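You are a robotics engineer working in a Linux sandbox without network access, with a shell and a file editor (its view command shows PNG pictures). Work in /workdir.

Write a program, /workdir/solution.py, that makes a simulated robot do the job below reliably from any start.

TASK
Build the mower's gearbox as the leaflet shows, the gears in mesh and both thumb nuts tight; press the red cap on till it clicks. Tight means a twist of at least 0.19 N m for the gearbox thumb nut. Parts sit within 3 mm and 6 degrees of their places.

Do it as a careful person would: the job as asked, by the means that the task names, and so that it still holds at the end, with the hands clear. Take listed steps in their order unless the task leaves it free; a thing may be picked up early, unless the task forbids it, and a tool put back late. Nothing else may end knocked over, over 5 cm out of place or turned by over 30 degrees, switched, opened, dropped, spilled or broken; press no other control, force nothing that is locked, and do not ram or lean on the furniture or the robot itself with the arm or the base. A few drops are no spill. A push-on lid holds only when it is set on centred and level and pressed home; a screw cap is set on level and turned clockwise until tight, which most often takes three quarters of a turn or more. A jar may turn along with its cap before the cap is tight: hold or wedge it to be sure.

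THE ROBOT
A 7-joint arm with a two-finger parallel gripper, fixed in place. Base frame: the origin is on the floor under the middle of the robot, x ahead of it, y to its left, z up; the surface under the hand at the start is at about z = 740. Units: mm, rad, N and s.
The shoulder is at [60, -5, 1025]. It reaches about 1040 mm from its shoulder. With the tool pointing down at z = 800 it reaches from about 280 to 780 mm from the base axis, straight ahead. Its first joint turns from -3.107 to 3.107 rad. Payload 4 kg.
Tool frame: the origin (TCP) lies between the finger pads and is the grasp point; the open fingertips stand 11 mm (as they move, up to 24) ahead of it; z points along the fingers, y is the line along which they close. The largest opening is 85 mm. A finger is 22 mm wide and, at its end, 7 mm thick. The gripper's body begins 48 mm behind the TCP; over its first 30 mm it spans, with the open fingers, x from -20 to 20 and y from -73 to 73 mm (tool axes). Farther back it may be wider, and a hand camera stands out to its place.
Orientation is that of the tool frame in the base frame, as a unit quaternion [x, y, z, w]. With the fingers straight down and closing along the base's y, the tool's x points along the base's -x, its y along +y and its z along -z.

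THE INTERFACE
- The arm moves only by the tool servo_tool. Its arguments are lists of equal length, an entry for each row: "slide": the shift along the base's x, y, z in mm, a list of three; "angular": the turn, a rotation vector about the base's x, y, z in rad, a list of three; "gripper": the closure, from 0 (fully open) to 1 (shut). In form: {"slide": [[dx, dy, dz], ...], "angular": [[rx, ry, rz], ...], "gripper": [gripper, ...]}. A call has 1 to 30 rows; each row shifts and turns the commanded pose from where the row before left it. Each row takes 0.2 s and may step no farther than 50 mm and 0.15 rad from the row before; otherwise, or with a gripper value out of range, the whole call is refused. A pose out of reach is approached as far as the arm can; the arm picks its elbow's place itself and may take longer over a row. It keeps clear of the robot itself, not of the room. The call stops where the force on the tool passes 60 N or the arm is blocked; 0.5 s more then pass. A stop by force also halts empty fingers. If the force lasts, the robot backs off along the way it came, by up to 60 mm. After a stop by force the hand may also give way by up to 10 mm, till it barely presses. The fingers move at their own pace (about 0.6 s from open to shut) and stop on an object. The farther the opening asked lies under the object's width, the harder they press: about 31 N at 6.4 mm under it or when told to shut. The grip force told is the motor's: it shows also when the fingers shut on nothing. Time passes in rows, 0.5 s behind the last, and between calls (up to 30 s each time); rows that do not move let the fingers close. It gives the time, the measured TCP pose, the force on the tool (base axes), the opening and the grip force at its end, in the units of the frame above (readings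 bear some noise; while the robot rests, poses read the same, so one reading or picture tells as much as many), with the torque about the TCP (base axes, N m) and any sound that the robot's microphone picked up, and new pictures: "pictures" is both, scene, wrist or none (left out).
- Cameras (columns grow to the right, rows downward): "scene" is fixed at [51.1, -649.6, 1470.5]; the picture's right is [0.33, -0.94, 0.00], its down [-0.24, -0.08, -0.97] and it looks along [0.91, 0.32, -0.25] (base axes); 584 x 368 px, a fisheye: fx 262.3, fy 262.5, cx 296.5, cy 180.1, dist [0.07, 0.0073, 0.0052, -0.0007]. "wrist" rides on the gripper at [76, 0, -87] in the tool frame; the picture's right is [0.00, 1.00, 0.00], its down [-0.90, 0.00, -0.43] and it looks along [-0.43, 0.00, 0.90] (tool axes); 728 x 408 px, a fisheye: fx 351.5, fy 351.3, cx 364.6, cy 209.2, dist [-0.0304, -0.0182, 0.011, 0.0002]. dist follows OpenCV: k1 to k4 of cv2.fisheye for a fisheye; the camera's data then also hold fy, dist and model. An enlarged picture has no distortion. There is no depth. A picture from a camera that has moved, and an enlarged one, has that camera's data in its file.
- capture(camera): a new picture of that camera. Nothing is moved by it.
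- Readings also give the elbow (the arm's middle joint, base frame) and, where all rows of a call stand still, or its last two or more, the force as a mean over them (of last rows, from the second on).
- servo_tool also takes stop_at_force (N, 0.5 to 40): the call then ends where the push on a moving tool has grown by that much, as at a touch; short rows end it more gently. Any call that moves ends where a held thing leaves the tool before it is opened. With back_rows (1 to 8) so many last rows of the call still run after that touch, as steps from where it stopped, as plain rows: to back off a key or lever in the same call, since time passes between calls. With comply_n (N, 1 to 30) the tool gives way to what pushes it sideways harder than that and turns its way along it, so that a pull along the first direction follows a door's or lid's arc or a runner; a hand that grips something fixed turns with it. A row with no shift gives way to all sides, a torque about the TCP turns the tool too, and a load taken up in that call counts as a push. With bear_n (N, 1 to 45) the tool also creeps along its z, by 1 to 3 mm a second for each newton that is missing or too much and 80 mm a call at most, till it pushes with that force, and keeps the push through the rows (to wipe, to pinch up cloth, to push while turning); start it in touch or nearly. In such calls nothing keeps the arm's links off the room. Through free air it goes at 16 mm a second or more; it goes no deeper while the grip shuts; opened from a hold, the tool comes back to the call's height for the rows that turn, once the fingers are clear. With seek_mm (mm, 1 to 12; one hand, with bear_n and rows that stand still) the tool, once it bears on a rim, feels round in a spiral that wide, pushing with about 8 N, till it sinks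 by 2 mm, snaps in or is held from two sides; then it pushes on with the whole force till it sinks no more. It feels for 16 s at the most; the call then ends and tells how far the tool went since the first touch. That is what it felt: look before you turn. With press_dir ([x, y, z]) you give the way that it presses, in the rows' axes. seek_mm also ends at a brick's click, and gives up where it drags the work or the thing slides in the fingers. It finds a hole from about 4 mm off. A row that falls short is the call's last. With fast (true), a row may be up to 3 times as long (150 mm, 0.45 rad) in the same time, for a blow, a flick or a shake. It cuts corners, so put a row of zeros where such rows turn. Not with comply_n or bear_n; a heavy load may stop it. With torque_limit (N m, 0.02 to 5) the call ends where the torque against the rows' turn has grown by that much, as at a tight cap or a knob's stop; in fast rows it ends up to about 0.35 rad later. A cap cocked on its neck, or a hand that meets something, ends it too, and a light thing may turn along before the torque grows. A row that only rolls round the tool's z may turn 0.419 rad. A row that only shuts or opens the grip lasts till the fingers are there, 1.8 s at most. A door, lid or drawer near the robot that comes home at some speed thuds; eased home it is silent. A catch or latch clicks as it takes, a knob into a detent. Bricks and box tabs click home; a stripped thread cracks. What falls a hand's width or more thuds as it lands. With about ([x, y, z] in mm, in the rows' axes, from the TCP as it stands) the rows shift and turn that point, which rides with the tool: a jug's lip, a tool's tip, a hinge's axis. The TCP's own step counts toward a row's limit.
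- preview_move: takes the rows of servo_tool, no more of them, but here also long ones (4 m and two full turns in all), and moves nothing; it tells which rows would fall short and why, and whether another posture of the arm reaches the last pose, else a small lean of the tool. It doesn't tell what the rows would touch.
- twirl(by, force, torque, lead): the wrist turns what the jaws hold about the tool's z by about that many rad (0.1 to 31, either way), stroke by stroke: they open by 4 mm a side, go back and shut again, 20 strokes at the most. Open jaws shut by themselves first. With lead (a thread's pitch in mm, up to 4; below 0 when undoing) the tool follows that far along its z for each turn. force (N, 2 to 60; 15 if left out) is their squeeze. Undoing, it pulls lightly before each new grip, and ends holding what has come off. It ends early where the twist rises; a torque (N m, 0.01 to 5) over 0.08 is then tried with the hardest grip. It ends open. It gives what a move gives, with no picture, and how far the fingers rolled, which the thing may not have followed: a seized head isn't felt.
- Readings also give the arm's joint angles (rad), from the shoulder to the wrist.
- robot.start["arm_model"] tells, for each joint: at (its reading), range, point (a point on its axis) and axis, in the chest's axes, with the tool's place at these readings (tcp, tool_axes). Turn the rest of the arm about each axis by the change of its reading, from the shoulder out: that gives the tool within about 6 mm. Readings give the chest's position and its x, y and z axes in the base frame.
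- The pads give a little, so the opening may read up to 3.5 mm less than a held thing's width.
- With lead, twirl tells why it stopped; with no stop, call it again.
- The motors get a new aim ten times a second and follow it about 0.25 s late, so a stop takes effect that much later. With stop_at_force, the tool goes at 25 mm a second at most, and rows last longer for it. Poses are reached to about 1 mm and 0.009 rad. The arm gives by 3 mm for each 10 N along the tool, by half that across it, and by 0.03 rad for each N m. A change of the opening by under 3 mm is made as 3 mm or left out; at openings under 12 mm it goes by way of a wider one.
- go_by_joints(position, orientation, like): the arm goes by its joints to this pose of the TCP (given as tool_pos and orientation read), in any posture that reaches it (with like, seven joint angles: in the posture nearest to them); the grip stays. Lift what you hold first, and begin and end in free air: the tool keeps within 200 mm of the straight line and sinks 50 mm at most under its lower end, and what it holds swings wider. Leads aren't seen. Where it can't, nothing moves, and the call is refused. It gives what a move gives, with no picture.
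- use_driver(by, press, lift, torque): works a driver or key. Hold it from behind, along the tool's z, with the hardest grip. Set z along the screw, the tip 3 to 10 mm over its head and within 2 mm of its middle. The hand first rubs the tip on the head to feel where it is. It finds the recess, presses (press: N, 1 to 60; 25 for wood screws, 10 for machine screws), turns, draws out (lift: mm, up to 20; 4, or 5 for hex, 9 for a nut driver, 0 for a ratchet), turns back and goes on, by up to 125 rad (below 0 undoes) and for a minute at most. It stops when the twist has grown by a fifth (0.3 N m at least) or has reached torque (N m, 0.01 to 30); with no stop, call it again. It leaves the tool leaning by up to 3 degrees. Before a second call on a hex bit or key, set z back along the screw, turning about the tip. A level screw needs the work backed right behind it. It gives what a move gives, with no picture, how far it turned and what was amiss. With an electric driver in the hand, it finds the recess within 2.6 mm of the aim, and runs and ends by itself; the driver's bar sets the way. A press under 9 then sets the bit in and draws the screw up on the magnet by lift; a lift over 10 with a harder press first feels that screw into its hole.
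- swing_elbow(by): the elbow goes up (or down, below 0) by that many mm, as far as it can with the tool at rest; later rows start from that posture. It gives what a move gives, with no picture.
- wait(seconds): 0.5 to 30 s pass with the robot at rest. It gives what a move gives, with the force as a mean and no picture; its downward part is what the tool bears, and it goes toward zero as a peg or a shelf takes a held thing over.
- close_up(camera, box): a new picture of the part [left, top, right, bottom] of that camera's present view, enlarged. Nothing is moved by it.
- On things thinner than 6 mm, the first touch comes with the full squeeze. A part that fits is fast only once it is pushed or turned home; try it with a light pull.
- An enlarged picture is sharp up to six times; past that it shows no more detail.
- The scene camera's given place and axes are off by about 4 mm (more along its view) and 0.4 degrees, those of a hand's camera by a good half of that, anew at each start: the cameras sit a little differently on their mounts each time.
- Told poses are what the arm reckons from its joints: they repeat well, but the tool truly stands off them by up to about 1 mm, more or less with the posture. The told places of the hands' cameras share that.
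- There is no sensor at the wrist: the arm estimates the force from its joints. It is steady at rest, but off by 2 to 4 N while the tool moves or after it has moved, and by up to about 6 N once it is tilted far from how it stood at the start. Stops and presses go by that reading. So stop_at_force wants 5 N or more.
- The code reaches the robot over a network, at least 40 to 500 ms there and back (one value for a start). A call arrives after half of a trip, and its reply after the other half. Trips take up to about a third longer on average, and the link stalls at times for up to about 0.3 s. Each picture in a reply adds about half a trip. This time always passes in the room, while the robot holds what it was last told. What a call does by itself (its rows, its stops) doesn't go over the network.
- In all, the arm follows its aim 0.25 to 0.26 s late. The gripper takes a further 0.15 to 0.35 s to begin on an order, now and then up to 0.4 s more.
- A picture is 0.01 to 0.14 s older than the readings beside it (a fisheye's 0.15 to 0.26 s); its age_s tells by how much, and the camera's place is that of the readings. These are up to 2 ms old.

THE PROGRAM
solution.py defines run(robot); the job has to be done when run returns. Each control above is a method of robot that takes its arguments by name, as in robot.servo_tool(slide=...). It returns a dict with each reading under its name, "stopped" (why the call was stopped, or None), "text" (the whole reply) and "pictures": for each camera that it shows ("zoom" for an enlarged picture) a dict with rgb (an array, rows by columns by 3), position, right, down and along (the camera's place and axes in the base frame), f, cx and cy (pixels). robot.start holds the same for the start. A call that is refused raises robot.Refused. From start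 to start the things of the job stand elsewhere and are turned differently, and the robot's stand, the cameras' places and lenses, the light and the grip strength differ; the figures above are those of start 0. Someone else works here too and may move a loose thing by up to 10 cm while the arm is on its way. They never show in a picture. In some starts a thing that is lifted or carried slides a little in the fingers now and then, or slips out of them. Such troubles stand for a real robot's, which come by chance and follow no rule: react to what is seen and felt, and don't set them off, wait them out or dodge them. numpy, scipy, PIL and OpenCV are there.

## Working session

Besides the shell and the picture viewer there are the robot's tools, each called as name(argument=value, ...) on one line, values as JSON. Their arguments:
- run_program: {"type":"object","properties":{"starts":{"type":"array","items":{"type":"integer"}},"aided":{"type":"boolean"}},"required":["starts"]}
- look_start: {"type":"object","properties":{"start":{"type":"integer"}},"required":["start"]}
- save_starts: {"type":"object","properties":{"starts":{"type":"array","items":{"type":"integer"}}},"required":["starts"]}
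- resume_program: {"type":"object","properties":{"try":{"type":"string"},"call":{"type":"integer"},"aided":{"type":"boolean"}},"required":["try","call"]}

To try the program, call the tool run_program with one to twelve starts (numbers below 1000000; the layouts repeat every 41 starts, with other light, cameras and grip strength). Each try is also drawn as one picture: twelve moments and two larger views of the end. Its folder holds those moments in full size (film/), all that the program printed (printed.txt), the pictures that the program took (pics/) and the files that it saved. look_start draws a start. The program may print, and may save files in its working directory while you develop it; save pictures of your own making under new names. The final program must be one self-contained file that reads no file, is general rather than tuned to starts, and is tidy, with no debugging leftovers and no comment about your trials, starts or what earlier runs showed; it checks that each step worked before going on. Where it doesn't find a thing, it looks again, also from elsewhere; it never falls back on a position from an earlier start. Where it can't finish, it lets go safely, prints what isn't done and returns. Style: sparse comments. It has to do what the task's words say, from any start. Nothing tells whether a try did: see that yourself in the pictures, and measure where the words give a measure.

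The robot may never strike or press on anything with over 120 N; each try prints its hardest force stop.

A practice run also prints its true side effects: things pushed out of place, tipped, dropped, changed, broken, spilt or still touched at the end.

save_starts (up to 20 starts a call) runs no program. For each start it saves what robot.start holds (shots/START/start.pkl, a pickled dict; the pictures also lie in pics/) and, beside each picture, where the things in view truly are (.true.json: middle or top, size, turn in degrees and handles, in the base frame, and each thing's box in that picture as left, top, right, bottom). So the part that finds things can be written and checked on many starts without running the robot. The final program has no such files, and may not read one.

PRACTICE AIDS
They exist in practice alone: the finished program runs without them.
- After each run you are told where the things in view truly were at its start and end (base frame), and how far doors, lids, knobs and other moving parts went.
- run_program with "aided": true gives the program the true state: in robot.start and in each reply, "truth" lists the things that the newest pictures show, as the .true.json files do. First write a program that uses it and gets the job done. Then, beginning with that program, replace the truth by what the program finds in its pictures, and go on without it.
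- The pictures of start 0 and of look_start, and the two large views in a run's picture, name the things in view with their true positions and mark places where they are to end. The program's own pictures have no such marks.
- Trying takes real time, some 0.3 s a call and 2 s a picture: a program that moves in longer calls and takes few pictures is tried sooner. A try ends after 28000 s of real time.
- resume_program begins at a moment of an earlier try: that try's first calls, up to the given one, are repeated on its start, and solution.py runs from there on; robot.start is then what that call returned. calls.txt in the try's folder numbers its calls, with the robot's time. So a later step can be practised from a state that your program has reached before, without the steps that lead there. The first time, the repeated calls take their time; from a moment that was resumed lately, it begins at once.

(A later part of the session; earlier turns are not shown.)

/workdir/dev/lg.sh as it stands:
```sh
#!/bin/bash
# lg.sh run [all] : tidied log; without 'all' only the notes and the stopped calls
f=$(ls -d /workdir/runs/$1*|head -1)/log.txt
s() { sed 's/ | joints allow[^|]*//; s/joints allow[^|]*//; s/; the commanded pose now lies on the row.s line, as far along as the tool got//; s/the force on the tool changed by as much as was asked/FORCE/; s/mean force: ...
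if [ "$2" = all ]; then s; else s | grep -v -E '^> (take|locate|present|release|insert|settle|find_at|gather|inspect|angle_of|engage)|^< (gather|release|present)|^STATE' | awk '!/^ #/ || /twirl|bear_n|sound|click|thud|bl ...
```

```bash
cd /workdir && cat dev/src/70_* dev/src/75_* dev/src/78_*
```

```text
# ---------------------------------------------------------------- holding parts

# The stretch of each part's axis that the pads take.
ZONES = {"bushing": (14.2, 22), "dowel pin": (17, 28), "plain shaft": (54, 80), "output shaft": (28, 48.5),
         "input shaft": (50, 81), "short spacer": (1, 9), "long spacer": (6, 22), "double gear": (11, 24),
         "bronze gear": (11, 19), "thumb nut": (20, 32), "pulley": (1, 14), "red cap": (2, 12), "cover": (8, 24)}
HANDLE, HANDLE_WIDTH = vec(90, 0, 0), 12.0
HOVER, RELEASE_GAP = 55.0, 3.5


class Lost(Failed):
    """A part is not where it was, or has left the fingers."""


class Hold:
    """A way to hold a part: the lean of its axis between the pads, and where on them the middle of its zone lies."""

    def __init__(self, kind, lean, x, depth):
        z0, z1 = ZONES[kind]
        self.width = HANDLE_WIDTH if kind == "cover" else MODELS[kind].width_at(z0 + 0.5, z1 - 0.5)
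        self.lean, self.x = lean, x
        tip, R = fingertip(self.width), turn(EY * lean) @ DOWN
        self.pose = Pose(vec(x, 0, tip - depth) - R[:, 2] * (z0 + z1) / 2, R)
        px, _, pz = self.pose(UP * np.arange(z0 + 0.25, z1, 0.5)[:, None]).T
        self.contact = 0.5 * ramp(np.minimum(11 - abs(px), tip - pz), 0, 3).sum()
        self.cost = 3 / (self.contact + 0.1) + 0.03 * abs(x)


@lru_cache(maxsize=None)
def holds(kind):
    half = np.ptp(ZONES[kind]) / 2
    depths = [half - 0.5] + [depth for depth in (8, 5, 3, 1.5, 0) if depth < half - 1.5]
    leans = np.radians([0] + [side * lean for lean in (5, 10, 15, 21, 28, 35, 42, *range(50, 150, 10)) for side in (1, -1)])
    ways = [Hold(kind, lean, x, depth) for lean in leans for x in (0, 4, -4, 7, -7) for depth in depths]
    return [hold for hold in ways if hold.contact > 2.5]


def spins(pose, count=24, first=0.0):
    return [pose @ Pose.flat(0, 0, 0, first + 2 * PI * k / count) for k in range(count)]


class Site:
    """Rates the poses of the hand that go with a part's poses at one place."""

    def __init__(self, world, thing, poses, taking=False):
        self.arm, self.poses = world.arm, poses
        self.gaps, self.misses = ((8, 4), thing.misses) if taking else ((RELEASE_GAP,), ())
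        self.middle = np.mean(ZONES[thing.kind]) * UP
        self.clearance = Clearance(world.obstacles(thing), poses[0].p)
        self.itself = Clearance(thing.blocks if taking else [], poses[0].p)
        self.turns = np.array([pose.R[2] for pose in poses])

    def tilts(self, hold):
        return np.arccos(np.clip(-self.turns @ hold.pose.R[2], -1, 1))

    def best(self, hold):
        """(cost, pose of the part, opening) for the best of the poses."""
        best = (np.inf, None, None)
        for pose, tilt in zip(self.poses, self.tilts(hold)):
            tool = pose @ hold.pose.inv
            if tilt > 1.15 or tilt ** 2 > best[0]:
                continue
            ease = min(self.arm.ease(tool), self.arm.ease(tool.moved(UP * HOVER)))
            nearly_shut = tool(hand_points(round(hold.width + 5)))
            if ease < 0.08 or not self.itself(nearly_shut):
                continue
            cost = tilt ** 2 + 0.25 * (1 - ease) ** 2 + 0.3 * self.clearance.blocks_sight(tool(LENS), pose(self.middle))
            cost += sum(np.linalg.norm(rotvec_of(tool.R @ R.T)) < 0.6 for R in self.misses)
            for gap in self.gaps:
                opening = min(hold.width + 2 * gap, FULL_OPENING)
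                margin = self.clearance(np.vstack([nearly_shut, tool(hand_points(round(opening)))]))
                if margin and cost + 0.9 / margin + 0.5 / gap < best[0]:
                    best = (cost + 0.9 / margin + 0.5 / gap, pose, opening)
        return best


class Plan:
    def __init__(self, cost, hold, start, opening, end):
        self.cost, self.hold, self.start, self.opening, self.end = cost, hold, start, opening, end


def plan_carry(ways, source, target):
    """The best way to take a part at one site and leave it at the other, or None."""
    best = Plan(np.inf, None, None, None, None)
    bounds = [hold.cost + source.tilts(hold).min() ** 2 + target.tilts(hold).min() ** 2 for hold in ways]
    for k in np.argsort(bounds):
        if bounds[k] + 0.35 > best.cost:
            break
        taking, start, opening = source.best(ways[k])
        if bounds[k] + taking < np.inf:
            leaving, end, _ = target.best(ways[k])
            if ways[k].cost + taking + leaving < best.cost:
                best = Plan(ways[k].cost + taking + leaving, ways[k], start, opening, end)
    return best if best.hold else None

class Gripper:
    """Takes parts, keeps track of them between the fingers, and lets them go."""

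    def __init__(self, world):
        self.world, self.arm, self.pilot = world, world.arm, world.pilot
        self.held = self.grip = self.width = None
        self.middles = []

    @property
    def middle(self):
        """Where the camera sees the middle between the fingers, in the tool's axes."""
        return EY * np.median(self.middles or [0.0])

    @property
    def carried(self):
        return self.arm.pose @ self.grip

    @property
    def foot(self):
        """The point on the held part's bottom that lies under the fingers, in its own axes."""
        return HANDLE * (self.held.kind == "cover")

    @property
    def height(self):
        return self.carried(self.foot)[2]

    def check_held(self):
        if self.arm.opening < self.width - 2.5:
            self.world.lost_at.append(self.carried.p)
            kind, self.held = self.held.kind, None
            raise Lost(f"the {kind} slipped out of the fingers")

    def move(self, pose, step=SLOW, **options):
        """Brings the held part to a pose."""
        stopped = self.arm.go(pose @ self.grip.inv, step, **options)
        self.check_held()
        return stopped

    def carry(self, pose):
        try:
            self.pilot.travel(pose @ self.grip.inv, self.grip(np.vstack(self.held.model.blocks)))
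        finally:
            self.check_held()

    def locate(self, thing, views):
        others = self.world.others(thing)
        value, pose = search(views, thing.model, [thing.pose], patch(4, 1), 1.5, others, thing.freedom)
        if value < FAINT * 1.3:
            self.world.forget(thing)
            raise Lost(f"the {thing.kind} is no longer where it was")
        thing.pose = pose

    def take(self, thing, plan):
        arm, hold = self.arm, plan.hold
        axes = thing.pose.inv @ plan.start
        radius = min(0.5 * thing.model.size + 22, 100)

        def grasp():
            return thing.pose @ axes @ hold.pose.moved(self.middle).inv

        thing.misses.append(grasp().R)
        self.pilot.travel(grasp().moved(UP * HOVER))
        arm.set_opening(plan.opening)
        views = [arm.look(thing.centre, radius)]
        self.locate(thing, views)
        arm.go(grasp().moved(UP * (HOVER - 8)))
        if arm.go(grasp(), 5.0, stop_at_force=8) and arm.pose.p[2] > grasp().p[2] + 2.5:
            raise Lost(f"the fingers met something on their way to the {thing.kind}")
        views.append(arm.look(thing.centre, radius))
        self.locate(thing, views[1:])
        freedom = np.maximum(thing.freedom, (0, 0, 0.5, 0, 0, 0))
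        thing.pose = refine(views, thing.model, thing.pose, freedom, 1, self.world.others(thing))
        if np.linalg.norm(grasp().p - arm.pose.p) > 0.9:
            arm.go(grasp(), 2.0, stop_at_force=8)
        seen = arm.pose.inv @ thing.pose @ axes
        arm.set_opening(hold.width - 8)
        if not -4.5 < arm.opening - hold.width < 1.5:
            arm.set_opening(plan.opening)
            raise Lost(f"the fingers did not close on the {thing.kind} as they should")
        R = turn(EY * np.arctan2(-seen.axis[0], -seen.axis[2])) @ DOWN
        zone = UP * np.mean(ZONES[thing.kind])
        self.grip = Pose(seen(zone) * (1, 0, 1) + self.middle - R @ zone, R)
        if thing.kind == "cover":
            self.grip = self.grip @ axes.inv
        self.world.loose.remove(thing)
        self.held, self.width, thing.misses = thing, arm.opening, []
        self.move(self.carried.moved(UP * 25), 6.0)

    def sight(self, view):
        """Finds how the part sits between the fingers now; it may have slid down or swung."""
        model, tool, grip = self.held.model, view.tool, self.grip
        pivot = grip(self.foot + UP * np.mean(ZONES[self.held.kind]))
        others = self.world.fixed
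        sideways = 0.5 if self.middles else 2.0
        steps = grid(span(1, 0.5), span(sideways, 0.5), np.arange(-1, 14, 0.5))
        shifts = steps[:, :2] @ tool.R[:, :2].T - steps[:, 2:] * UP
        unlikely = 0.04 * abs(steps[:, 0]) + 0.01 * abs(steps[:, 2])
        options = []
        for swing in (0, 0.04, -0.04, 0.09, -0.09, 0.16, -0.16, 0.25, -0.25):
            values = match([view], model, tool @ grip.turned(EY * swing, pivot), shifts, 1.0, others)[0]
            values = values - unlikely - 0.3 * abs(swing)
            options.append((values.max(), swing, shifts[values.argmax()] @ tool.R))
        _, swing, shift = max(options, key=lambda option: option[0])

        def place(x):
            return tool @ grip.turned(x[3:], pivot).moved(x[:3])

        x, _ = fit([view], visible_edges(model, others), place, np.r_[shift, EY * swing],
                   (0.7, 0.5, 0.7, 0.004, 0.02, 0.004), (4, 3, 2, 2))
        self.grip = tool.inv @ place(x)
        self.held.pose = place(x)
        self.middles.append(pivot[1] + x[1])
        return x, score([view], model, place(x), others)[0]

    def look_at_held(self):
        model = self.held.model
        self.sight(self.arm.look(self.carried(self.foot + UP * model.centre[2]), min(model.size / 2 + 15, 100)))

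    def release(self):
        thing, self.held = self.held, None
        thing.pose = self.carried
        self.arm.set_opening(self.width + 2 + 2 * RELEASE_GAP)
        return thing

    def back_off(self):
        self.arm.follow([(pose, 8.0) for pose in self.pilot.rise(self.arm.pose, self.arm.pose.p[2] + 70)])

class Porter:
    """Fetches parts, and puts them down on the bench to take them in a better hold or to get them out of the way."""

    def __init__(self, world, gripper):
        self.world, self.arm, self.gripper = world, world.arm, gripper

    def choose(self, kind):
        """A loose part of the kind, just seen from close by, and that view."""
        for _ in range(6):
            known = self.world.gather(kind, 1)
            if not known:
                break
            thing = min(known, key=lambda t: (len(t.misses) // 2, t.trust < SURE, t.tilt > 0.2,
                                              np.linalg.norm(t.centre - self.arm.pose.p)))
            view = self.world.inspect(thing)
            if thing in self.world.loose:
                return thing, view
        raise Failed(f"no {kind} was found")

    def source(self, thing, view):
        if thing.kind == "double gear":
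            poses = spins(thing.pose, 12, phase([view], thing, thing.model.tooth_edges(1), 12)[0] + PI / 12)
        else:
            poses = spins(thing.pose, 24, heading(thing.pose.R[2]) * (thing.freedom is LYING))
        return Site(self.world, thing, poses, taking=True)

    def resting_sites(self, thing):
        """Sites on the bench for a part: upright, or else on its side if it is upside down now."""
        places = self.world.free_places(thing.model.size / 2, thing.centre)
        for place in places:
            yield Site(self.world, thing, spins(Pose(place)))
        for place in places if thing.tilt > 2.5 and thing.kind in ON_ITS_SIDE else ():
            poses = [thing.model.resting(*place, np.radians(ON_ITS_SIDE[thing.kind]), yaw) for yaw in np.arange(24) * PI / 12]
            yield Site(self.world, thing, [spun_pose for pose in poses for spun_pose in spins(pose, 2)])

    def put_down(self, pose):
        gripper = self.gripper
        gripper.carry(pose.moved(UP * 30))
        gripper.look_at_held()
        gripper.move(pose.moved(UP * 8), 5.0, stop_at_force=8)
        gripper.move(pose.moved(UP * -6), 1.2, stop_at_force=6)
        thing = gripper.release()
        thing.pose = pose
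        self.world.loose.append(thing)
        gripper.back_off()

    def put_aside(self, thing, source):
        """Moves a part to a free place on the bench, if it can be taken."""
        for target in self.resting_sites(thing):
            plan = plan_carry(holds(thing.kind), source, target)
            if plan:
                self.gripper.take(thing, plan)
                self.put_down(plan.end)
                return True
        return False

    def clear(self, thing):
        """Gets a part out of the way; one that turns out not to be there counts as cleared."""
        view = self.world.inspect(thing)
        return thing not in self.world.loose or self.put_aside(thing, self.source(thing, view))

    def make_room(self, point, spared):
        def distance(thing):
            return np.linalg.norm((thing.centre - point)[:2]) - thing.model.size / 2

        for thing in sorted(self.world.loose, key=distance):
            if thing is not spared and thing.kind in STOCK and distance(thing) < 100 and self.clear(thing):
                return True
        return False

    def uncover(self):
        """Stands up the parts that lie, since they may hide others."""
        for thing in list(self.world.loose):
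            if thing in self.world.loose and thing.tilt > 0.2:
                self.world.lost_at.append(thing.centre)
                self.clear(thing)

    def fetch(self, kind, goal, most_lean):
        """Takes a part in a hold that suits the goal pose; gives the turn about its axis that it will have there."""
        if kind == "cover":
            return self.fetch_cover(goal, most_lean)
        ways = [hold for hold in holds(kind) if abs(hold.lean) <= most_lean and (most_lean or not hold.x)]
        for _ in range(5):
            thing, view = self.choose(kind)
            source, target = self.source(thing, view), Site(self.world, thing, spins(goal))
            plan = plan_carry(ways, source, target)
            if plan:
                self.gripper.take(thing, plan)
                return plan.end.yaw - goal.yaw
            if all(target.best(hold)[1] is None for hold in ways):
                helped = self.make_room(goal.p, thing)
            else:
                helped = self.put_aside(thing, source) or self.make_room(thing.centre, thing)
            if not helped:
                thing.misses.append(np.eye(3))
        raise Failed(f"there is no way to take the {kind}")

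    def fetch_cover(self, goal, most_lean):
        ways = [hold for hold in holds("cover") if abs(hold.lean) <= most_lean]
        handles = [Pose.flat(*HANDLE, side) for side in (PI / 2, -PI / 2)]
        for _ in range(3):
            cover, _ = self.choose("cover")
            plans = [plan_carry(ways, Site(self.world, cover, [cover.pose @ handle], taking=True),
                                Site(self.world, cover, [goal @ handle])) for handle in handles]
            if any(plans):
                self.gripper.take(cover, min(filter(None, plans), key=lambda plan: plan.cost))
                return 0.0
            self.make_room(cover.pose(HANDLE), cover)
        raise Failed("there is no way to take the cover")

    def put_back(self):
        """Puts down what the hand holds, as it holds it."""
        thing, grip = self.gripper.held, self.gripper.grip
        thing.pose = self.gripper.carried
        places = self.world.free_places(thing.model.size / 2, thing.centre)
        poses = [pose for place in places for pose in spun(thing.model, *place, np.arange(12) * PI / 6)]
        clearance = Clearance(self.world.obstacles(), places[0]) if places else None
        for pose in sorted(poses, key=lambda pose: -round(min(self.arm.ease(pose @ grip.inv), 0.6), 1)):
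            if self.arm.ease(pose @ grip.inv) > 0.05 and clearance((pose @ grip.inv)(hand_points(round(self.gripper.width + 9)))):
                return self.put_down(pose)
        raise Failed(f"there is no place for the {thing.kind}")
```

```bash
cd /workdir && cat dev/src/80_*; cat dev/devlib.py dev/p1.py
```

```text
# ---------------------------------------------------------------- the build

class Seat:
    """Where a part belongs in the housing's axes, the height at which it first meets something, and how far
    the hand may lean while it fits the part."""

    def __init__(self, kind, u, v, z, mouth, lean=0.27):
        self.kind, self.place, self.z, self.mouth, self.lean = kind, vec(u, v, z), z, mouth, lean


SEATS = [Seat("bushing", AXLES[0], 0, 756, 770), Seat("bushing", AXLES[3], 0, 756, 770),
         Seat("dowel pin", *DOWELS[0], 815, 826, 0.75), Seat("dowel pin", *DOWELS[1], 815, 826, 0.75),
         Seat("plain shaft", AXLES[1], 0, 754, 770, 0.75), Seat("plain shaft", AXLES[2], 0, 754, 770, 0.75),
         Seat("output shaft", AXLES[3], 0, 756, 778, 0.5), Seat("input shaft", AXLES[0], 0, 756, 778, 0.75),
         Seat("short spacer", AXLES[1], 0, 770, 834), Seat("long spacer", AXLES[2], 0, 770, 834),
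         Seat("double gear", AXLES[1], 0, 779, 834), Seat("double gear", AXLES[2], 0, 792, 834),
         Seat("bronze gear", AXLES[3], 0, 804.5, 836),
         Seat("long spacer", AXLES[1], 0, 803, 834), Seat("short spacer", AXLES[2], 0, 816, 834),
         Seat("cover", 0, 0, 826, 864, 0.5),
         Seat("thumb nut", STUDS[0], 0, 831, STUD_Z, 0), Seat("thumb nut", STUDS[1], 0, 831, STUD_Z, 0),
         Seat("pulley", AXLES[0], 0, 836, 864), Seat("red cap", AXLES[0], 0, 855, 864)]
HEX_SHAFTS = {"bronze gear": ("output shaft", 817.3), "pulley": ("input shaft", 847.0)}
NUDGES = vec(0, 1, -1, 2, -2, 3) / 6
PITCH, TIGHT = 1.25, 0.33
TRIES = 7


class Builder:
    def __init__(self, world):
        self.world, self.arm, self.pilot = world, world.arm, world.pilot
        self.gripper = Gripper(world)
        self.porter = Porter(world, self.gripper)
        self.tried = None

    def pose_of(self, seat):
        return self.world.housing.pose @ Pose(seat.place)

    def angle_of(self, thing, lines, count):
        """The turn of a fitted part's teeth or flats, in the housing's axes."""
        others, views = self.world.others(thing), []
        self.arm.set_opening(FULL_OPENING)
        for side in (0, 1.2, -1.2):
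            top = thing.pose(UP * lines[0][:, 2].max())
            views.append(self.pilot.view_from(top, 160, 32, self.arm.azimuth(top) + side + SIDES, 0.3))
            pose = refine(views, thing.model, thing.pose, vec(1, 1, 0.5, 0.003, 0.003, 1e-4), 1.5, others)
            angle, contrast = phase(views, Thing(thing.kind, pose), lines, count, others)
            if contrast > 0.15:
                break
        return angle + thing.pose.yaw - self.world.housing.pose.yaw

    def gates(self, seat):
        """What the part must be turned to on its way down: (its flats or teeth, their count, their angle, the
        height at which they have engaged)."""
        model, gates = MODELS[seat.kind], []
        if seat.kind in HEX_SHAFTS:
            kind, z = HEX_SHAFTS[seat.kind]
            shaft = next(thing for thing in self.world.fixed if thing.kind == kind)
            gates.append((model.hex_edges(), 6, self.angle_of(shaft, shaft.model.hex_edges(), 6), z))
        if "gear" in seat.kind:
            mate = [thing for thing in self.world.fixed if thing.model.teeth][-1]
            pinion = wrap(self.angle_of(mate, mate.model.tooth_edges(-1), 12), PI / 6)
            gates.append((model.tooth_edges(0), 28, PI / 28 - pinion * 12 / 28, seat.z + 5))
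        return gates

    def present(self, seat, spin):
        """Brings the held part over its seat; gives the seat's pose as the camera sees it from there, and that view."""
        gripper, housing, pose = self.gripper, self.world.housing, self.pose_of(seat)
        gripper.carry(raised(pose, max(seat.mouth + 15, RIM_Z + 6), spin))
        view = self.arm.look(gripper.carried(gripper.foot) - 25 * UP, 100)
        gripper.sight(view)
        others = self.world.others(housing) + [gripper.held]

        def place(x):
            return housing.pose.turned(UP * x[3], pose.p).moved(x[:3])

        x, support = fit([view], visible_edges(housing.model, others, 2), place, np.zeros(4), (1.5, 1.5, 0.5, 0.002),
                         (10, 6, 4, 2, 2))
        return pose.moved(x[:3] * (1, 1, 0) * (support > 0.25)), view

    def lower(self, pose, z, force=12):
        self.gripper.move(raised(pose, z), 2.0, stop_at_force=force)

    def feel_for_mouth(self, pose):
        """Lets the part, which bears on a rim, feel round for its way in; gives the pose shifted to where it went."""
        self.arm.bear_down(8, seek_mm=3)
        self.gripper.check_held()
        return pose.moved((self.gripper.carried(self.gripper.foot) - pose(self.gripper.foot)) * (1, 1, 0))

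    def engage(self, pose, period, z):
        """Lowers the part to z; where its teeth or flats catch, lifts it, turns it a little and tries again."""
        gripper = self.gripper
        for nudge in NUDGES * period:
            gripper.move(raised(pose, gripper.height, nudge), 2.0, stop_at_force=12)
            self.lower(raised(pose, z, nudge), z)
            if gripper.height < z + 1.3:
                return raised(pose, z, nudge)
            gripper.move(gripper.carried.moved(3 * UP), 2.0)
        return None

    def insert(self, seat, spin, gates, feel):
        """One attempt to lower the held part onto its seat; tells whether it got there."""
        gripper = self.gripper
        self.arm.clicked = False
        base, view = self.present(seat, spin)
        aims = [angle - phase([view], gripper.held, lines, count)[0] for lines, count, angle, _ in gates]
        if gates:
            spin += wrap(aims[0] - spin, 2 * PI / gates[0][1])
        pose = raised(base, seat.mouth + 4, spin)
        gripper.move(pose, 5.0, stop_at_force=10)
        if seat.kind == "thumb nut":
            self.lower(pose, seat.z, 6)
            return gripper.height < seat.mouth + 1
        self.lower(pose, seat.mouth - 5)
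        if gripper.height > seat.mouth - 3.5 and feel:
            pose = self.feel_for_mouth(pose)
        if gripper.height > seat.mouth - 3.5:
            return False
        for aim, (_, count, _, z) in zip(aims, gates):
            change = wrap(aim - pose.yaw + base.yaw, 2 * PI / count)
            pose = self.engage(raised(pose, z, change), 2 * PI / count, z)
            if pose is None:
                return False
        if seat.kind == "red cap":
            self.lower(pose, seat.z - 8, 6)
            if gripper.height > seat.z + 4:
                return False
            self.arm.bear_down(22)
            return True
        if seat.kind == "cover":
            self.lower(pose, 846)
        self.lower(pose, seat.z - 8)
        if gripper.height > seat.z + 1.5 and feel:
            self.feel_for_mouth(pose)
        if gripper.height > seat.z + 1.5:
            gripper.look_at_held()
        return gripper.height < seat.z + 1.5

    def place(self, seat):
        gripper = self.gripper
        gates = self.gates(seat)
        spin = self.porter.fetch(seat.kind, self.pose_of(seat), seat.lean)
        self.tried = seat
        for attempt in range(3):
            if self.insert(seat, spin, gates, feel=attempt > 0):
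                if seat.kind == "thumb nut":
                    gripper.held = None
                    self.twirl(6)
                else:
                    gripper.release()
                gripper.back_off()
                return
            gripper.move(gripper.carried.moved(UP * (seat.mouth + 10 - gripper.height)), 3.0)
        raise Failed(f"the {seat.kind} did not go into its place")

    def find_at(self, seat, least, from_here=False):
        """The part, if it stands at or over its seat."""
        model, pose = MODELS[seat.kind], self.pose_of(seat)
        centre, radius = pose(model.centre), np.clip(0.5 * model.size + 15, 35, 170)
        shifts = grid(span(1, 0.5), span(1, 0.5), span(2, 1))
        freedom = vec(0.7, 0.7, 1.5, 0.005, 0.005, 0.002)
        views = []
        for side in [None] * from_here + [0.0, 1.3, -1.3]:
            if side is None:
                views.append(self.arm.look(centre, radius))
            else:
                self.arm.set_opening(FULL_OPENING)
                views.append(self.pilot.view_from(centre, max(3 * radius, 170), radius, self.arm.azimuth(centre) + side + SIDES, 0.45))
            found = [search(views, model, [raised(pose, z)], shifts, 1.0, self.world.fixed, freedom)
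                     for z in np.arange(seat.z, seat.mouth + 3, 4)]
            trust, best = max(found, key=lambda f: f[0] * (1.0 if f[1].p[2] < seat.z + 2.5 else 0.85))
            if trust > SURE or trust > least and best.p[2] < seat.z + 2.5 and (from_here or len(views) > 1):
                break
        return Thing(seat.kind, best, trust) if trust > least else None

    def twirl(self, by):
        return self.arm.call("twirl", by=by, force=20, torque=TIGHT, lead=PITCH)

    def hand_over(self, part, hold):
        """The hand's pose for a hold on a part that stands on its seat's axis."""
        _, pose, _ = Site(self.world, part, spins(part.pose)).best(hold)
        if pose is None:
            raise Failed(f"the hand has no room at the {part.kind}")
        return pose @ hold.pose.moved(self.gripper.middle).inv

    def tighten(self, seat, nut):
        """Turns the nut down until it sits on the cover and twice holds the torque."""
        arm, hold = self.arm, holds("thumb nut")[0]
        for attempt in range(7):
            nut.pose = raised(self.pose_of(seat), nut.pose.p[2])
            tool = self.hand_over(nut, hold)
            self.pilot.travel(tool.moved(UP * 40))
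            arm.set_opening(hold.width + 13)
            if arm.go(tool, 4.0, stop_at_force=8):
                raise Failed("the fingers met something on their way to the thumb nut")
            tight = all("torque" in (self.twirl(15) or "") for _ in range(2))
            self.gripper.back_off()
            nut = self.find_at(seat, FAINT, from_here=True)
            if not nut:
                self.world.lost_at.append(self.pose_of(seat).p)
                raise Lost("the thumb nut fell off its stud")
            if nut.pose.p[2] < seat.z + 3.5:
                if tight:
                    return
            elif attempt > 1 and nut.pose.p[2] > seat.mouth - 4:
                self.world.loose.append(nut)
                raise Failed("the thumb nut did not take its thread")
        raise Failed("the thumb nut did not get tight")

    def press_cap(self, seat, cap):
        """Presses on the cap with the shut fingertips."""
        tool = self.hand_over(cap, holds("red cap")[0])
        tool = Pose(self.pose_of(seat).p * (1, 1, 0) + UP * (cap.pose.p[2] + cap.model.height + fingertip(0)), facing(tool.yaw))
        self.pilot.travel(tool.moved(UP * 30))
        self.arm.set_opening(0)
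        self.arm.go(tool.moved(UP * -8), 2.0, stop_at_force=6)
        for force in (20, 32, 44):
            if not self.arm.clicked:
                self.arm.bear_down(force)
        self.gripper.back_off()

    def settle(self, seat, least, from_here=False):
        """Checks that the part is in its place and finishes fitting it."""
        part = self.find_at(seat, least, from_here)
        if part and seat.kind == "red cap" and not self.arm.clicked:
            self.press_cap(seat, part)
            part = self.find_at(seat, least)
        if not part:
            return False
        if seat.kind == "thumb nut":
            self.tighten(seat, part)
        elif part.pose.p[2] > seat.z + 2.5:
            self.world.loose.append(part)
            return False
        part.pose = self.pose_of(seat)
        self.world.fixed.append(part)
        return True

    def recover(self):
        self.gripper.back_off()
        if self.gripper.held:
            self.porter.put_back()

    def install(self, seat):
        for attempt in range(TRIES):
            try:
                if attempt:
                    self.recover()
                    if self.tried is seat and self.settle(seat, LIKELY):
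                        return
                self.place(seat)
                if self.settle(seat, FAINT, from_here=True):
                    return
                self.world.lost_at.append(self.pose_of(seat).p)
            except Failed as trouble:
                print(f"Trouble: {trouble}.")
        raise Failed(f"the {seat.kind} could not be fitted")

    def withdraw(self):
        """Leaves the hand empty, open and clear of the work."""
        try:
            self.recover()
        except Failed:
            if self.gripper.held:
                self.arm.shift(UP * (BENCH_Z - self.gripper.height), 2.0, stop_at_force=6)
                self.gripper.release()
        self.gripper.back_off()
        self.arm.set_opening(FULL_OPENING)
        self.gripper.back_off()


def run(robot):
    world = World(Arm(robot))
    builder = Builder(world)
    to_do = list(SEATS)
    try:
        world.take_stock()
        if any(len(world.of_kind(kind)) < count for kind, count in STOCK.items()):
            builder.porter.uncover()
        while to_do:
            builder.install(to_do[0])
            to_do.pop(0)
        print("The gearbox is built.")
    except (Failed, robot.Refused) as trouble:
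        print(f"Stopped: {trouble}. Not fitted: {', '.join(seat.kind for seat in to_do)}.")
    finally:
        builder.withdraw()
import pickle,time,base64,zlib
LOG=open('log.txt','w')
def note(*a): print(*a,file=LOG,flush=True)
NAMES={'bronze bushing':'bushing','belt pulley':'pulley','gearbox thumb nut':'thumb nut','gearbox cover':'cover','red shaft cap':'red cap','drilled block':'rack'}
W=[None]; NC=[0]
def hp(p): return W[0].housing.pose.inv(p) if W[0] and W[0].housing else np.array(p)
class Rec:
    """wraps robot, keeps truth, logs"""
    def __init__(s,robot): s.r=robot; s.truth=None; s.start=robot.start; s.Refused=robot.Refused
    def __getattr__(s,k):
        f=getattr(s.r,k)
        def g(**a):
            r=f(**a); NC[0]+=1
            if isinstance(r,dict) and r.get('truth') is not None and k=='close_up': s.truth=r['truth']
            if k!='close_up':
                o={x:y for x,y in a.items() if x not in('slide','angular','gripper')}
                d='%d rows %s %s g%.2f'%(len(a['slide']),np.sum(a['slide'],0).round(1),np.degrees(np.sum(a['angular'],0)).round(1),a['gripper'][-1]) if 'slide' in a else k
                extra=[l for l in r['text'].split('\n') if not l.startswith(('time','tool_pos','orientation','wrist_','grip_w','finger_f','joint ang','elbow','chest','truth'))]
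                note('  #%d t%.0f'%(NC[0],r['time']),d,o or '','->',hp(r['tool_pos']).round(1),'F',r['wrist_force'],'T',r['wrist_torque'],'w',r['grip_width'],r['finger_force'],' | '.join(extra)[:400])
            return r
        return g
_n=[0]
_look=Arm.look
def look(self,target,radius):
    v=_look(self,target,radius); name='v%03d'%_n[0]; _n[0]+=1; v.name=name
    cv2.imwrite(name+'.png',v.rgb[:,:,::-1])
    w=W[0]; g=getattr(w,'gripper',None)
    pickle.dump(dict(told=(v.told.p,v.told.R),f=v.f,middle=v.middle,tool=(v.tool.p,v.tool.R),opening=v.opening,truth=self.robot.truth,error=self.camera.error,cast=self.camera.cast,bench=self.camera.bench,t=self.reading['time'],
      state=state(w) if w else None, held=(g.held.kind,g.grip.p,g.grip.R) if g and g.held else None),open(name+'.pkl','wb'))
    note('  #%d look'%NC[0],name,hp(target).round(0))
    return v
Arm.look=look
np.set_printoptions(precision=2,suppress=True,linewidth=170)
def state(w):
    f=lambda L:[(t.kind,t.pose.p.tolist(),t.pose.R.tolist(),float(t.trust),bool(t.inspected)) for t in L]
    c=w.arm.camera
    return dict(fixed=f(w.fixed),loose=f(w.loose),error=c.error.tolist(),cast=c.cast.tolist(),bench=float(c.bench),shoulder=w.arm.shoulder.tolist(),closure=w.arm.closure,lens_at=w.arm.lens_at.tolist(),middles=list(map(float,w.gripper.middles)) if hasattr(w,'gripper') else [],n=_n[0],nc=NC[0],
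       lens={k:(v if k!='rgb' else v.shape) for k,v in w.arm.lens.items() if k in('rgb','f','cx','cy','dist')})
def restore(robot,s):
    arm=Arm.__new__(Arm); arm.robot=robot; arm.reading=robot.r.wait(seconds=0.5); arm.shoulder=np.array(s['shoulder']); arm.lens=dict(s['lens']); arm.lens['rgb']=np.zeros(arm.lens['rgb'])
    arm.camera=Camera(); arm.camera.mount(np.array(s['error'])); arm.camera.cast=np.array(s['cast'],np.float32); arm.camera.bench=s['bench']; arm.closure=s['closure']; arm.at_rest=True; arm.clicked=False; arm.lens_at=np.array(s.get('lens_at',(76,0,-88)))
    w=World(arm)
    def f(L):
        out=[]
        for k,p,R,t,i in L: out.append(Thing(k,Pose(p,np.array(R)),t)); out[-1].inspected=i
        return out
    w.fixed=f(s['fixed']); w.loose=f(s['loose']); w.housing=w.fixed[0]; _n[0]=s['n']; NC[0]=s['nc']+1; W[0]=w
    return w
def save_state(w,name): pickle.dump(state(w),open('state_%s.pkl'%name,'wb')); note('STATE',name,'call',NC[0])
def truth_of(th):
    T=W[0].arm.robot.truth or []
    c=[(np.linalg.norm(th.centre-t['centre']),t) for t in T if NAMES.get(t['name'],t['name'])==th.kind]
    if not c: return 'no truth'
    t=min(c,key=lambda x:x[0])[1]
    return 'true %s tilt %s z %s yaw %.0f'%(hp(t['centre']).round(1),t['tilt'],t['foot_top_z'],t['yaw']-np.degrees(W[0].housing.pose.yaw))
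def show(x):
    if isinstance(x,Thing): return '<%s %s tilt %.0f trust %.2f>'%(x.kind,hp(x.centre).round(1),np.degrees(x.tilt),x.trust)
    if isinstance(x,Pose): return '<P %s>'%hp(x.p).round(1)
    if isinstance(x,View): return getattr(x,'name','view')
    if isinstance(x,(list,tuple)): return '['+' '.join(show(y) for y in x[:6])+']'
    if isinstance(x,Seat): return x.kind
    if isinstance(x,Plan): return '<plan %.2f lean %.0f x %.0f contact %.1f open %.0f>'%(x.cost,np.degrees(x.hold.lean),x.hold.x,x.hold.contact,x.opening)
    if isinstance(x,(float,np.floating)): return '%.2f'%x
    if isinstance(x,np.ndarray): return str(x.round(3)) if x.size<8 else 'arr'
    if isinstance(x,np.bool_): return str(x)
    return str(x)[:40] if isinstance(x,(str,int,bool,type(None))) else type(x).__name__
def trace(cls,*names):
    for n in names:
        def mk(f,n):
            def g(self,*a,**k):
                note('>',n,*[show(x) for x in a]); t=time.time()
                try: r=f(self,*a,**k)
                except Exception as e: note('!',n,repr(e)); raise
                th=[x for x in a if isinstance(x,Thing)]
                note('<',n,show(r),*([show(th[0]),truth_of(th[0])] if th else []),'%.0fs'%(time.time()-t)); return r
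            return g
        setattr(cls,n,mk(getattr(cls,n),n))
trace(World,'inspect','hunt','gather','overview','circuit')
trace(Gripper,'take','locate','release')
trace(Porter,'fetch','put_aside','make_room','clear','put_back','uncover')
trace(Builder,'present','insert','engage','feel_for_mouth','find_at','settle','angle_of')
_sight=Gripper.sight
def sight(self,view):
    x,v=_sight(self,view); note('  sight',x[:3].round(1),np.degrees(x[3:]).round(1),'score %.2f'%v,show(self.held),truth_of(self.held)); return x,v
Gripper.sight=sight
_lower=Builder.lower
def lower(self,pose,z,*a,**k):
    _lower(self,pose,z,*a,**k); g=self.gripper; note('  @ lower to %.1f: height %.1f off'%(z,g.height),(g.carried(g.foot)-pose(g.foot))[:2].round(1),'rot',np.degrees(rotvec_of(g.carried.R@pose.R.T)).round(1))
Builder.lower=lower
_phase=phase
def phase(views,thing,lines,count,others=()):
    a,c=_phase(views,thing,lines,count,others); note('  phase',thing.kind,count,'%.1f contrast %.2f'%(np.degrees(a+thing.pose.yaw-W[0].housing.pose.yaw)%(360/count),c),truth_of(thing)); return a,c
_install=Builder.install
def install(self,seat):
    k=SEATS.index(seat); note('=====',k,seat.kind,'t',self.arm.reading['time']); _install(self,seat); save_state(self.world,'%02d'%(k+1))
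Builder.install=install
_print=print
def print(*a,**k):
    _print(*a,**k)
    if 'file' not in k: note('PRINT',*a)
_binit=Builder.__init__
def binit(self,world): _binit(self,world); W[0]=world; world.gripper=self.gripper
Builder.__init__=binit
def resume(robot):
    robot=Rec(robot); w=restore(robot,STATE); b=Builder(w); b.gripper.middles=list(STATE.get('middles',[])); return w,b
_run=run
_take_stock=World.take_stock
def take_stock(w):
    _take_stock(w); save_state(w,'00')
    note('stock: missing',{k:n-len(w.of_kind(k)) for k,n in STOCK.items() if n!=len(w.of_kind(k))})
World.take_stock=take_stock
def run(robot):
    t=time.time(); _run(Rec(robot)); _print('calls',NC[0],'views',_n[0],'real %.0f'%(time.time()-t))
```

```bash
cd /workdir && ls runs | tail -12 && dev/lg.sh 020_start1 all | awk '/===== 16/,/===== 18/' | cut -c1-260 | head -90
```

```text
014_start24
015_start24
016_start24
017_start24
018_start24
019_start24
020_start0
020_start1
020_start2
020_start3
020_start4
020_start5
===== 16 thumb nut t 1080.5
> fetch thumb nut <P [-47. 0. 831.]> 0
> gather thumb nut 1
< gather [<thumb nut [-133.5 -195.3 751.6] tilt 80 trust 0.74> <thumb nut [-396.7 -193.9 751.8] tilt 79 trust 0.73>] 0s
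> inspect <thumb nut [-133.5 -195.3 751.6] tilt 80 trust 0.74>
 #525 t1084 3 rows [0. 0. 0.] [0. 0. 0.] g0.00 -> [ 88.8 2.3 930. ] F [-0.7, -0.3, 0.6] w 85.3 0.0 
 #526 t1087 12 rows [-217. 216.3 -91.9] [-0.3 3. 16.7] g0.00 -> [-127.7 -215. 837.5] F [0.7, 1.0, 1.0] w 85.3 0.0 
 #527 t1088 4 rows [0.5 0.1 0.6] [-0. 0. -0.3] g0.00 -> [-127.5 -214.5 838.7] F [0.6, 0.6, 0.2] w 85.3 0.0 
 #528 look v108 [-134. -195. 752.]
< inspect v108 <thumb nut [-132.9 -195.1 751.6] tilt 80 trust 0.73> no truth 4s
> put_aside <thumb nut [-132.9 -195.1 751.6] tilt 80 trust 0.73> Site
> take <thumb nut [-132.9 -195.1 751.6] tilt 80 trust 0.73> <plan 1.66 lean -35 x 0 contact 10.8 open 41>
 #529 t1093 12 rows [ 41.5 11.7 -17.3] [-10.1 35.2 -1.2] g0.00 -> [-139.1 -172.9 821.2] F [-0.2, 1.6, 0.9] w 85.3 0.0 
 #530 t1094 4 rows [-0. 0. 0.2] [-0.1 -0.2 0.1] g0.00 -> [-139.2 -173.2 821.6] F [0.0, 1.2, 0.9] w 85.3 0.0 
 #531 t1096 3 rows [0. 0. 0.] [0. 0. 0.] g0.51 -> [-139. -173.1 821.5] F [0.1, 1.1, 0.6] w 42.2 0.0 
 #532 look v109 [-133. -195. 752.]
> locate <thumb nut [-132.9 -195.1 751.6] tilt 80 trust 0.73> [v109]
< locate None <thumb nut [-132.8 -195.9 751.7] tilt 80 trust 0.73> no truth 0s
 #533 t1098 1 rows [-0.5 -0.3 -8. ] [-0. -0.2 -1. ] g0.51 -> [-139.1 -173.1 813.8] F [0.2, 0.4, 0.4] w 42.2 0.1 
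 #534 t1101 10 rows [ -0.5 -0.4 -47.3] [-0.1 -0.1 0.1] g0.51 {'stop_at_force': 8} -> [-138.9 -173.8 766.8] F [-1.9, 0.8, -0.2] w 42.2 0.0 
 #535 t1102 wait {'seconds': 0.5} -> [-138.8 -173.8 766.8] F [-2.2, 0.7, -0.1] w 42.2 0.0 
 #536 look v110 [-133. -196. 752.]
> locate <thumb nut [-132.8 -195.9 751.7] tilt 80 trust 0.73> [v110]
< locate None <thumb nut [-131.6 -199. 751.9] tilt 79 trust 0.73> no truth 0s
 #537 t1104 2 rows [-3. -0.9 0.3] [ 0.5 -0.7 0.7] g0.51 {'stop_at_force': 8} -> [-137.6 -177.4 767. ] F [-1.0, 0.8, 0.1] w 42.2 0.1 
 #538 t1106 3 rows [0. 0. 0.] [0. 0. 0.] g0.80 -> [-137.6 -177.4 767. ] F [-0.8, 0.5, 0.0] w 25.8 22.1 
 #539 t1108 5 rows [ 0. 0. 25.] [ 0. 0. -0.] g0.80 -> [-137.6 -177.3 791.9] F [-0.7, 1.3, -1.1] w 25.8 21.1 
< take None <thumb nut [-131.8 -198.8 751.9] tilt 79 trust 0.73> no truth 11s
 #540 t1113 20 rows [199.8 52.3 35. ] [ 84.2 -52. 57.3] g0.80 -> [-190. 22.8 827.3] F [-1.2, 1.6, -1.3] w 25.8 21.8 
 #541 t1115 swing_elbow {'by': 150} -> [-189.8 22.1 827.2] F [0.2, 1.9, -0.9] w 25.8 21.8 out of reach, approached as far as the arm can: row 1
 #542 t1117 5 rows [ 0.4 -0.1 -16.6] [-0.3 -0.2 0. ] g0.80 -> [-190.2 22.6 810.6] F [-1.0, 1.8, 0.4] w 25.8 21.8 
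 #543 look v111 [-200. 20. 786.]
 sight [ 1. 0. -0.1] [0. 0. 0.] score 0.58 <thumb nut [-201.1 20. 786.6] tilt 0 trust 0.73> no truth
 #544 t1119 5 rows [ 0. -1.2 -22.6] [ 0.3 0.2 -0.5] g0.80 {'stop_at_force': 8} -> [-188.9 23.2 788.2] F [-1.0, 2.2, 0.3] w 25.8 21.8 
 #545 t1123 12 rows [ -0.6 0.1 -14.2] [-0.3 0.2 0.2] g0.80 {'stop_at_force': 6} -> [-188.5 23. 776.8] F [-1.1, 2.1, 0.9] w 25.8 21.7 | stopped in row 12: FORCE
> release
 #546 t1125 3 rows [0. 0. 0.] [0. 0. 0.] g0.59 -> [-188.5 23. 776.8] F [-1.1, 2.4, 0.5] w 34.3 0.0 
< release <thumb nut [-199.4 20.4 752.8] tilt 0 trust 0.73> 1s
 #547 t1127 9 rows [ 0. 0. 70.] [0. 0. 0.] g0.59 -> [-189.3 22.3 847. ] F [0.5, 2.6, -1.7] w 34.3 0.1 
< put_aside True <thumb nut [-200. 20. 756.] tilt 0 trust 0.73> no truth 20s
> gather thumb nut 1
< gather [<thumb nut [-396.7 -193.9 751.8] tilt 79 trust 0.73> <thumb nut [-200. 20. 756.] tilt 0 trust 0.73>] 0s
> inspect <thumb nut [-200. 20. 756.] tilt 0 trust 0.73>
 #548 t1130 3 rows [0. 0. 0.] [0. 0. 0.] g0.00 -> [-189.1 23. 846.7] F [0.1, 2.4, -1.2] w 85.3 0.1 
 #549 t1134 19 rows [-22.2 5.1 -4.2] [-51.8 21.6 -77.9] g0.00 -> [-194. 0.3 842.8] F [-1.5, 0.7, -0.6] w 85.3 0.0 
 #550 t1136 swing_elbow {'by': 150} -> [-194.5 0.3 842.9] F [-1.0, 1.1, 0.2] w 85.3 0.1 out of reach, approached as far as the arm can: row 1
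 #551 t1137 4 rows [ 0.5 -0.3 -0.4] [-0.2 0.1 0. ] g0.00 -> [-194.1 1.2 841.8] F [-1.0, 1.3, 0.3] w 85.3 0.1 
 #552 look v112 [-200. 20. 756.]
< inspect v112 <thumb nut [-198.9 20.3 756. ] tilt 0 trust 0.45> no truth 5s
> take <thumb nut [-198.9 20.3 756. ] tilt 0 trust 0.45> <plan 0.67 lean 0 x 0 contact 10.0 open 41>
 #553 t1142 13 rows [18.8 4.8 -2.2] [ 9.2 -6.1 87.6] g0.00 -> [-198.5 20.4 840.2] F [-0.9, 1.4, 0.4] w 85.3 0.0 
 #554 t1143 4 rows [-0.4 0.4 -0.6] [ 0.1 -0.4 -0. ] g0.00 -> [-199.6 19.9 839.3] F [-0.5, 0.8, 0.7] w 85.3 0.0 
 #555 t1145 3 rows [0. 0. 0.] [0. 0. 0.] g0.51 -> [-199.5 19.8 839.2] F [-0.8, 0.9, 0.7] w 42.2 0.0 
 #556 look v113 [-199. 20. 756.]
> locate <thumb nut [-198.9 20.3 756. ] tilt 0 trust 0.45> [v113]
< locate None <thumb nut [-198.8 20.3 756. ] tilt 0 trust 0.45> no truth 0s
 #557 t1147 1 rows [ 0.2 -0.8 -7.6] [-0.3 0.2 -0.1] g0.51 -> [-198.3 19.8 832.1] F [0.0, 1.6, 1.4] w 42.2 0.0 
 #558 t1150 10 rows [ 0.2 0.4 -47.5] [ 0.1 0.2 -0.1] g0.51 {'stop_at_force': 8} -> [-198.4 19.9 783.6] F [-0.6, 1.3, 0.6] w 42.2 0.0 
 #559 t1151 wait {'seconds': 0.5} -> [-198.4 20. 784. ] F [-0.6, 1.6, 0.9] w 42.2 0.1 
 #560 look v114 [-199. 20. 756.]
> locate <thumb nut [-198.8 20.3 756. ] tilt 0 trust 0.45> [v114]
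< locate None <thumb nut [-198.9 20.9 756. ] tilt 0 trust 0.45> no truth 0s
 #561 t1153 1 rows [0.4 0.6 0.8] [ 0.2 -0.3 0.2] g0.51 {'stop_at_force': 8} -> [-199.1 20.3 785. ] F [-0.8, 1.5, 0.6] w 42.2 0.1 
 #562 t1156 3 rows [0. 0. 0.] [0. 0. 0.] g0.80 -> [-199.2 20.2 784.9] F [-0.9, 1.4, 0.6] w 25.8 20.8 
 #563 t1157 5 rows [ 0. 0. 25.] [-0. 0. -0.] g0.80 -> [-198.8 20.6 810. ] F [0.3, 1.2, 0.0] w 25.8 21.2 
< take None <thumb nut [-199. 20.7 756.2] tilt 0 trust 0.45> no truth 8s
< fetch 0.00 37s
> insert thumb nut 0.00 []
> present thumb nut 0.00
 #564 t1164 30 rows [ -18.5 -146.7 105. ] [ -0.8 -0.2 -187.4] g0.80 -> [-51.8 1.5 914.2] F [-0.1, 2.6, 0.5] w 25.8 21.1 
 #565 t1165 1 rows [-1.7 -5.2 0. ] [-0. -0. -7.2] g0.80 -> [-47.3 0.3 914.1] F [-0.9, 2.8, 0.2] w 25.8 21.9 
 #566 t1167 swing_elbow {'by': 150} -> [-47.3 0.5 914.2] F [0.0, 2.5, 1.2] w 25.8 21.3 out of reach, approached as far as the arm can: row 1
 #567 t1168 5 rows [ -0.3 -0.4 -14.4] [-0.3 -0.2 -0.2] g0.80 -> [-46.7 -0.8 900.6] F [-0.7, 1.8, 1.3] w 25.8 22.0 
 #568 look v115 [-47. -1. 831.]
 sight [-0.3 0.1 -0.7] [ 0. -0.4 0. ] score 0.48 <thumb nut [-47. -1.1 872.5] tilt 0 trust 0.45> no truth
< present [<P [-46.8 -0.2 831. ]> v115] 7s
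 #569 t1171 3 rows [ 0.9 -0.1 -12.5] [-0.1 0.1 0.2] g0.80 {'stop_at_force': 10} -> [-46.5 0.7 887.6] F [-0.1, 1.8, 1.9] w 25.8 21.3 
 #570 t1173 7 rows [ -0.6 0.1 -12.5] [-0.1 0.1 0.2] g0.80 {'stop_at_force': 6} -> [-46.5 0.3 883.3] F [0.3, 1.6, 2.4] w 25.8 20.9 | stopped in row 5: FORCE
 @ lower to 831.0: height 839.2 off [0.2 0.1] rot [ 0.2 -0. 0.2]
< insert True 8s
 #571 t1205 twirl {'by': 6, 'force': 20, 'torque': 0.33, 'lead': 1.25} -> [-47.1 0.3 882.2] F [-0.7, 1.5, -0.4] w 38.8 0.2 | fingers rolled: 6.004 | strokes: 4
 #572 t1208 9 rows [ 0. 0. 70.] [0. 0. 0.] g0.54 -> [-47. -0.2 952.6] F [-0.8, 2.1, -0.2] w 38.8 0.0 
> settle thumb nut 0.16
> find_at thumb nut 0.16 True
 #573 t1209 wait {'seconds': 0.5} -> [-47.1 -0.2 952.5] F [-0.7, 2.2, -0.3] w 38.8 0.0 
 #574 look v116 [-47. 0. 847.]
< find_at <thumb nut [-46.1 -0.1 854.9] tilt 0 trust 0.52> 2s
 #575 t1211 4 rows [ 0.5 -0.1 -29. ] [ 1. -0.5 -16.3] g0.54 -> [-46.7 1.1 923. ] F [-1.6, 1.8, 1.0] w 38.8 0.1 
 #576 t1213 swing_elbow {'by': 150} -> [-47. 1.1 923.2] F [-0.9, 1.7, -0.1] w 38.8 0.1 out of reach, approached as far as the arm can: row 1
 #577 t1215 4 rows [-0.8 0. 0.3] [ 0.1 0.1 -0.1] g0.54 -> [-47.3 0.4 923. ] F [-0.5, 1.4, 0.1] w 38.8 0.2 
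```

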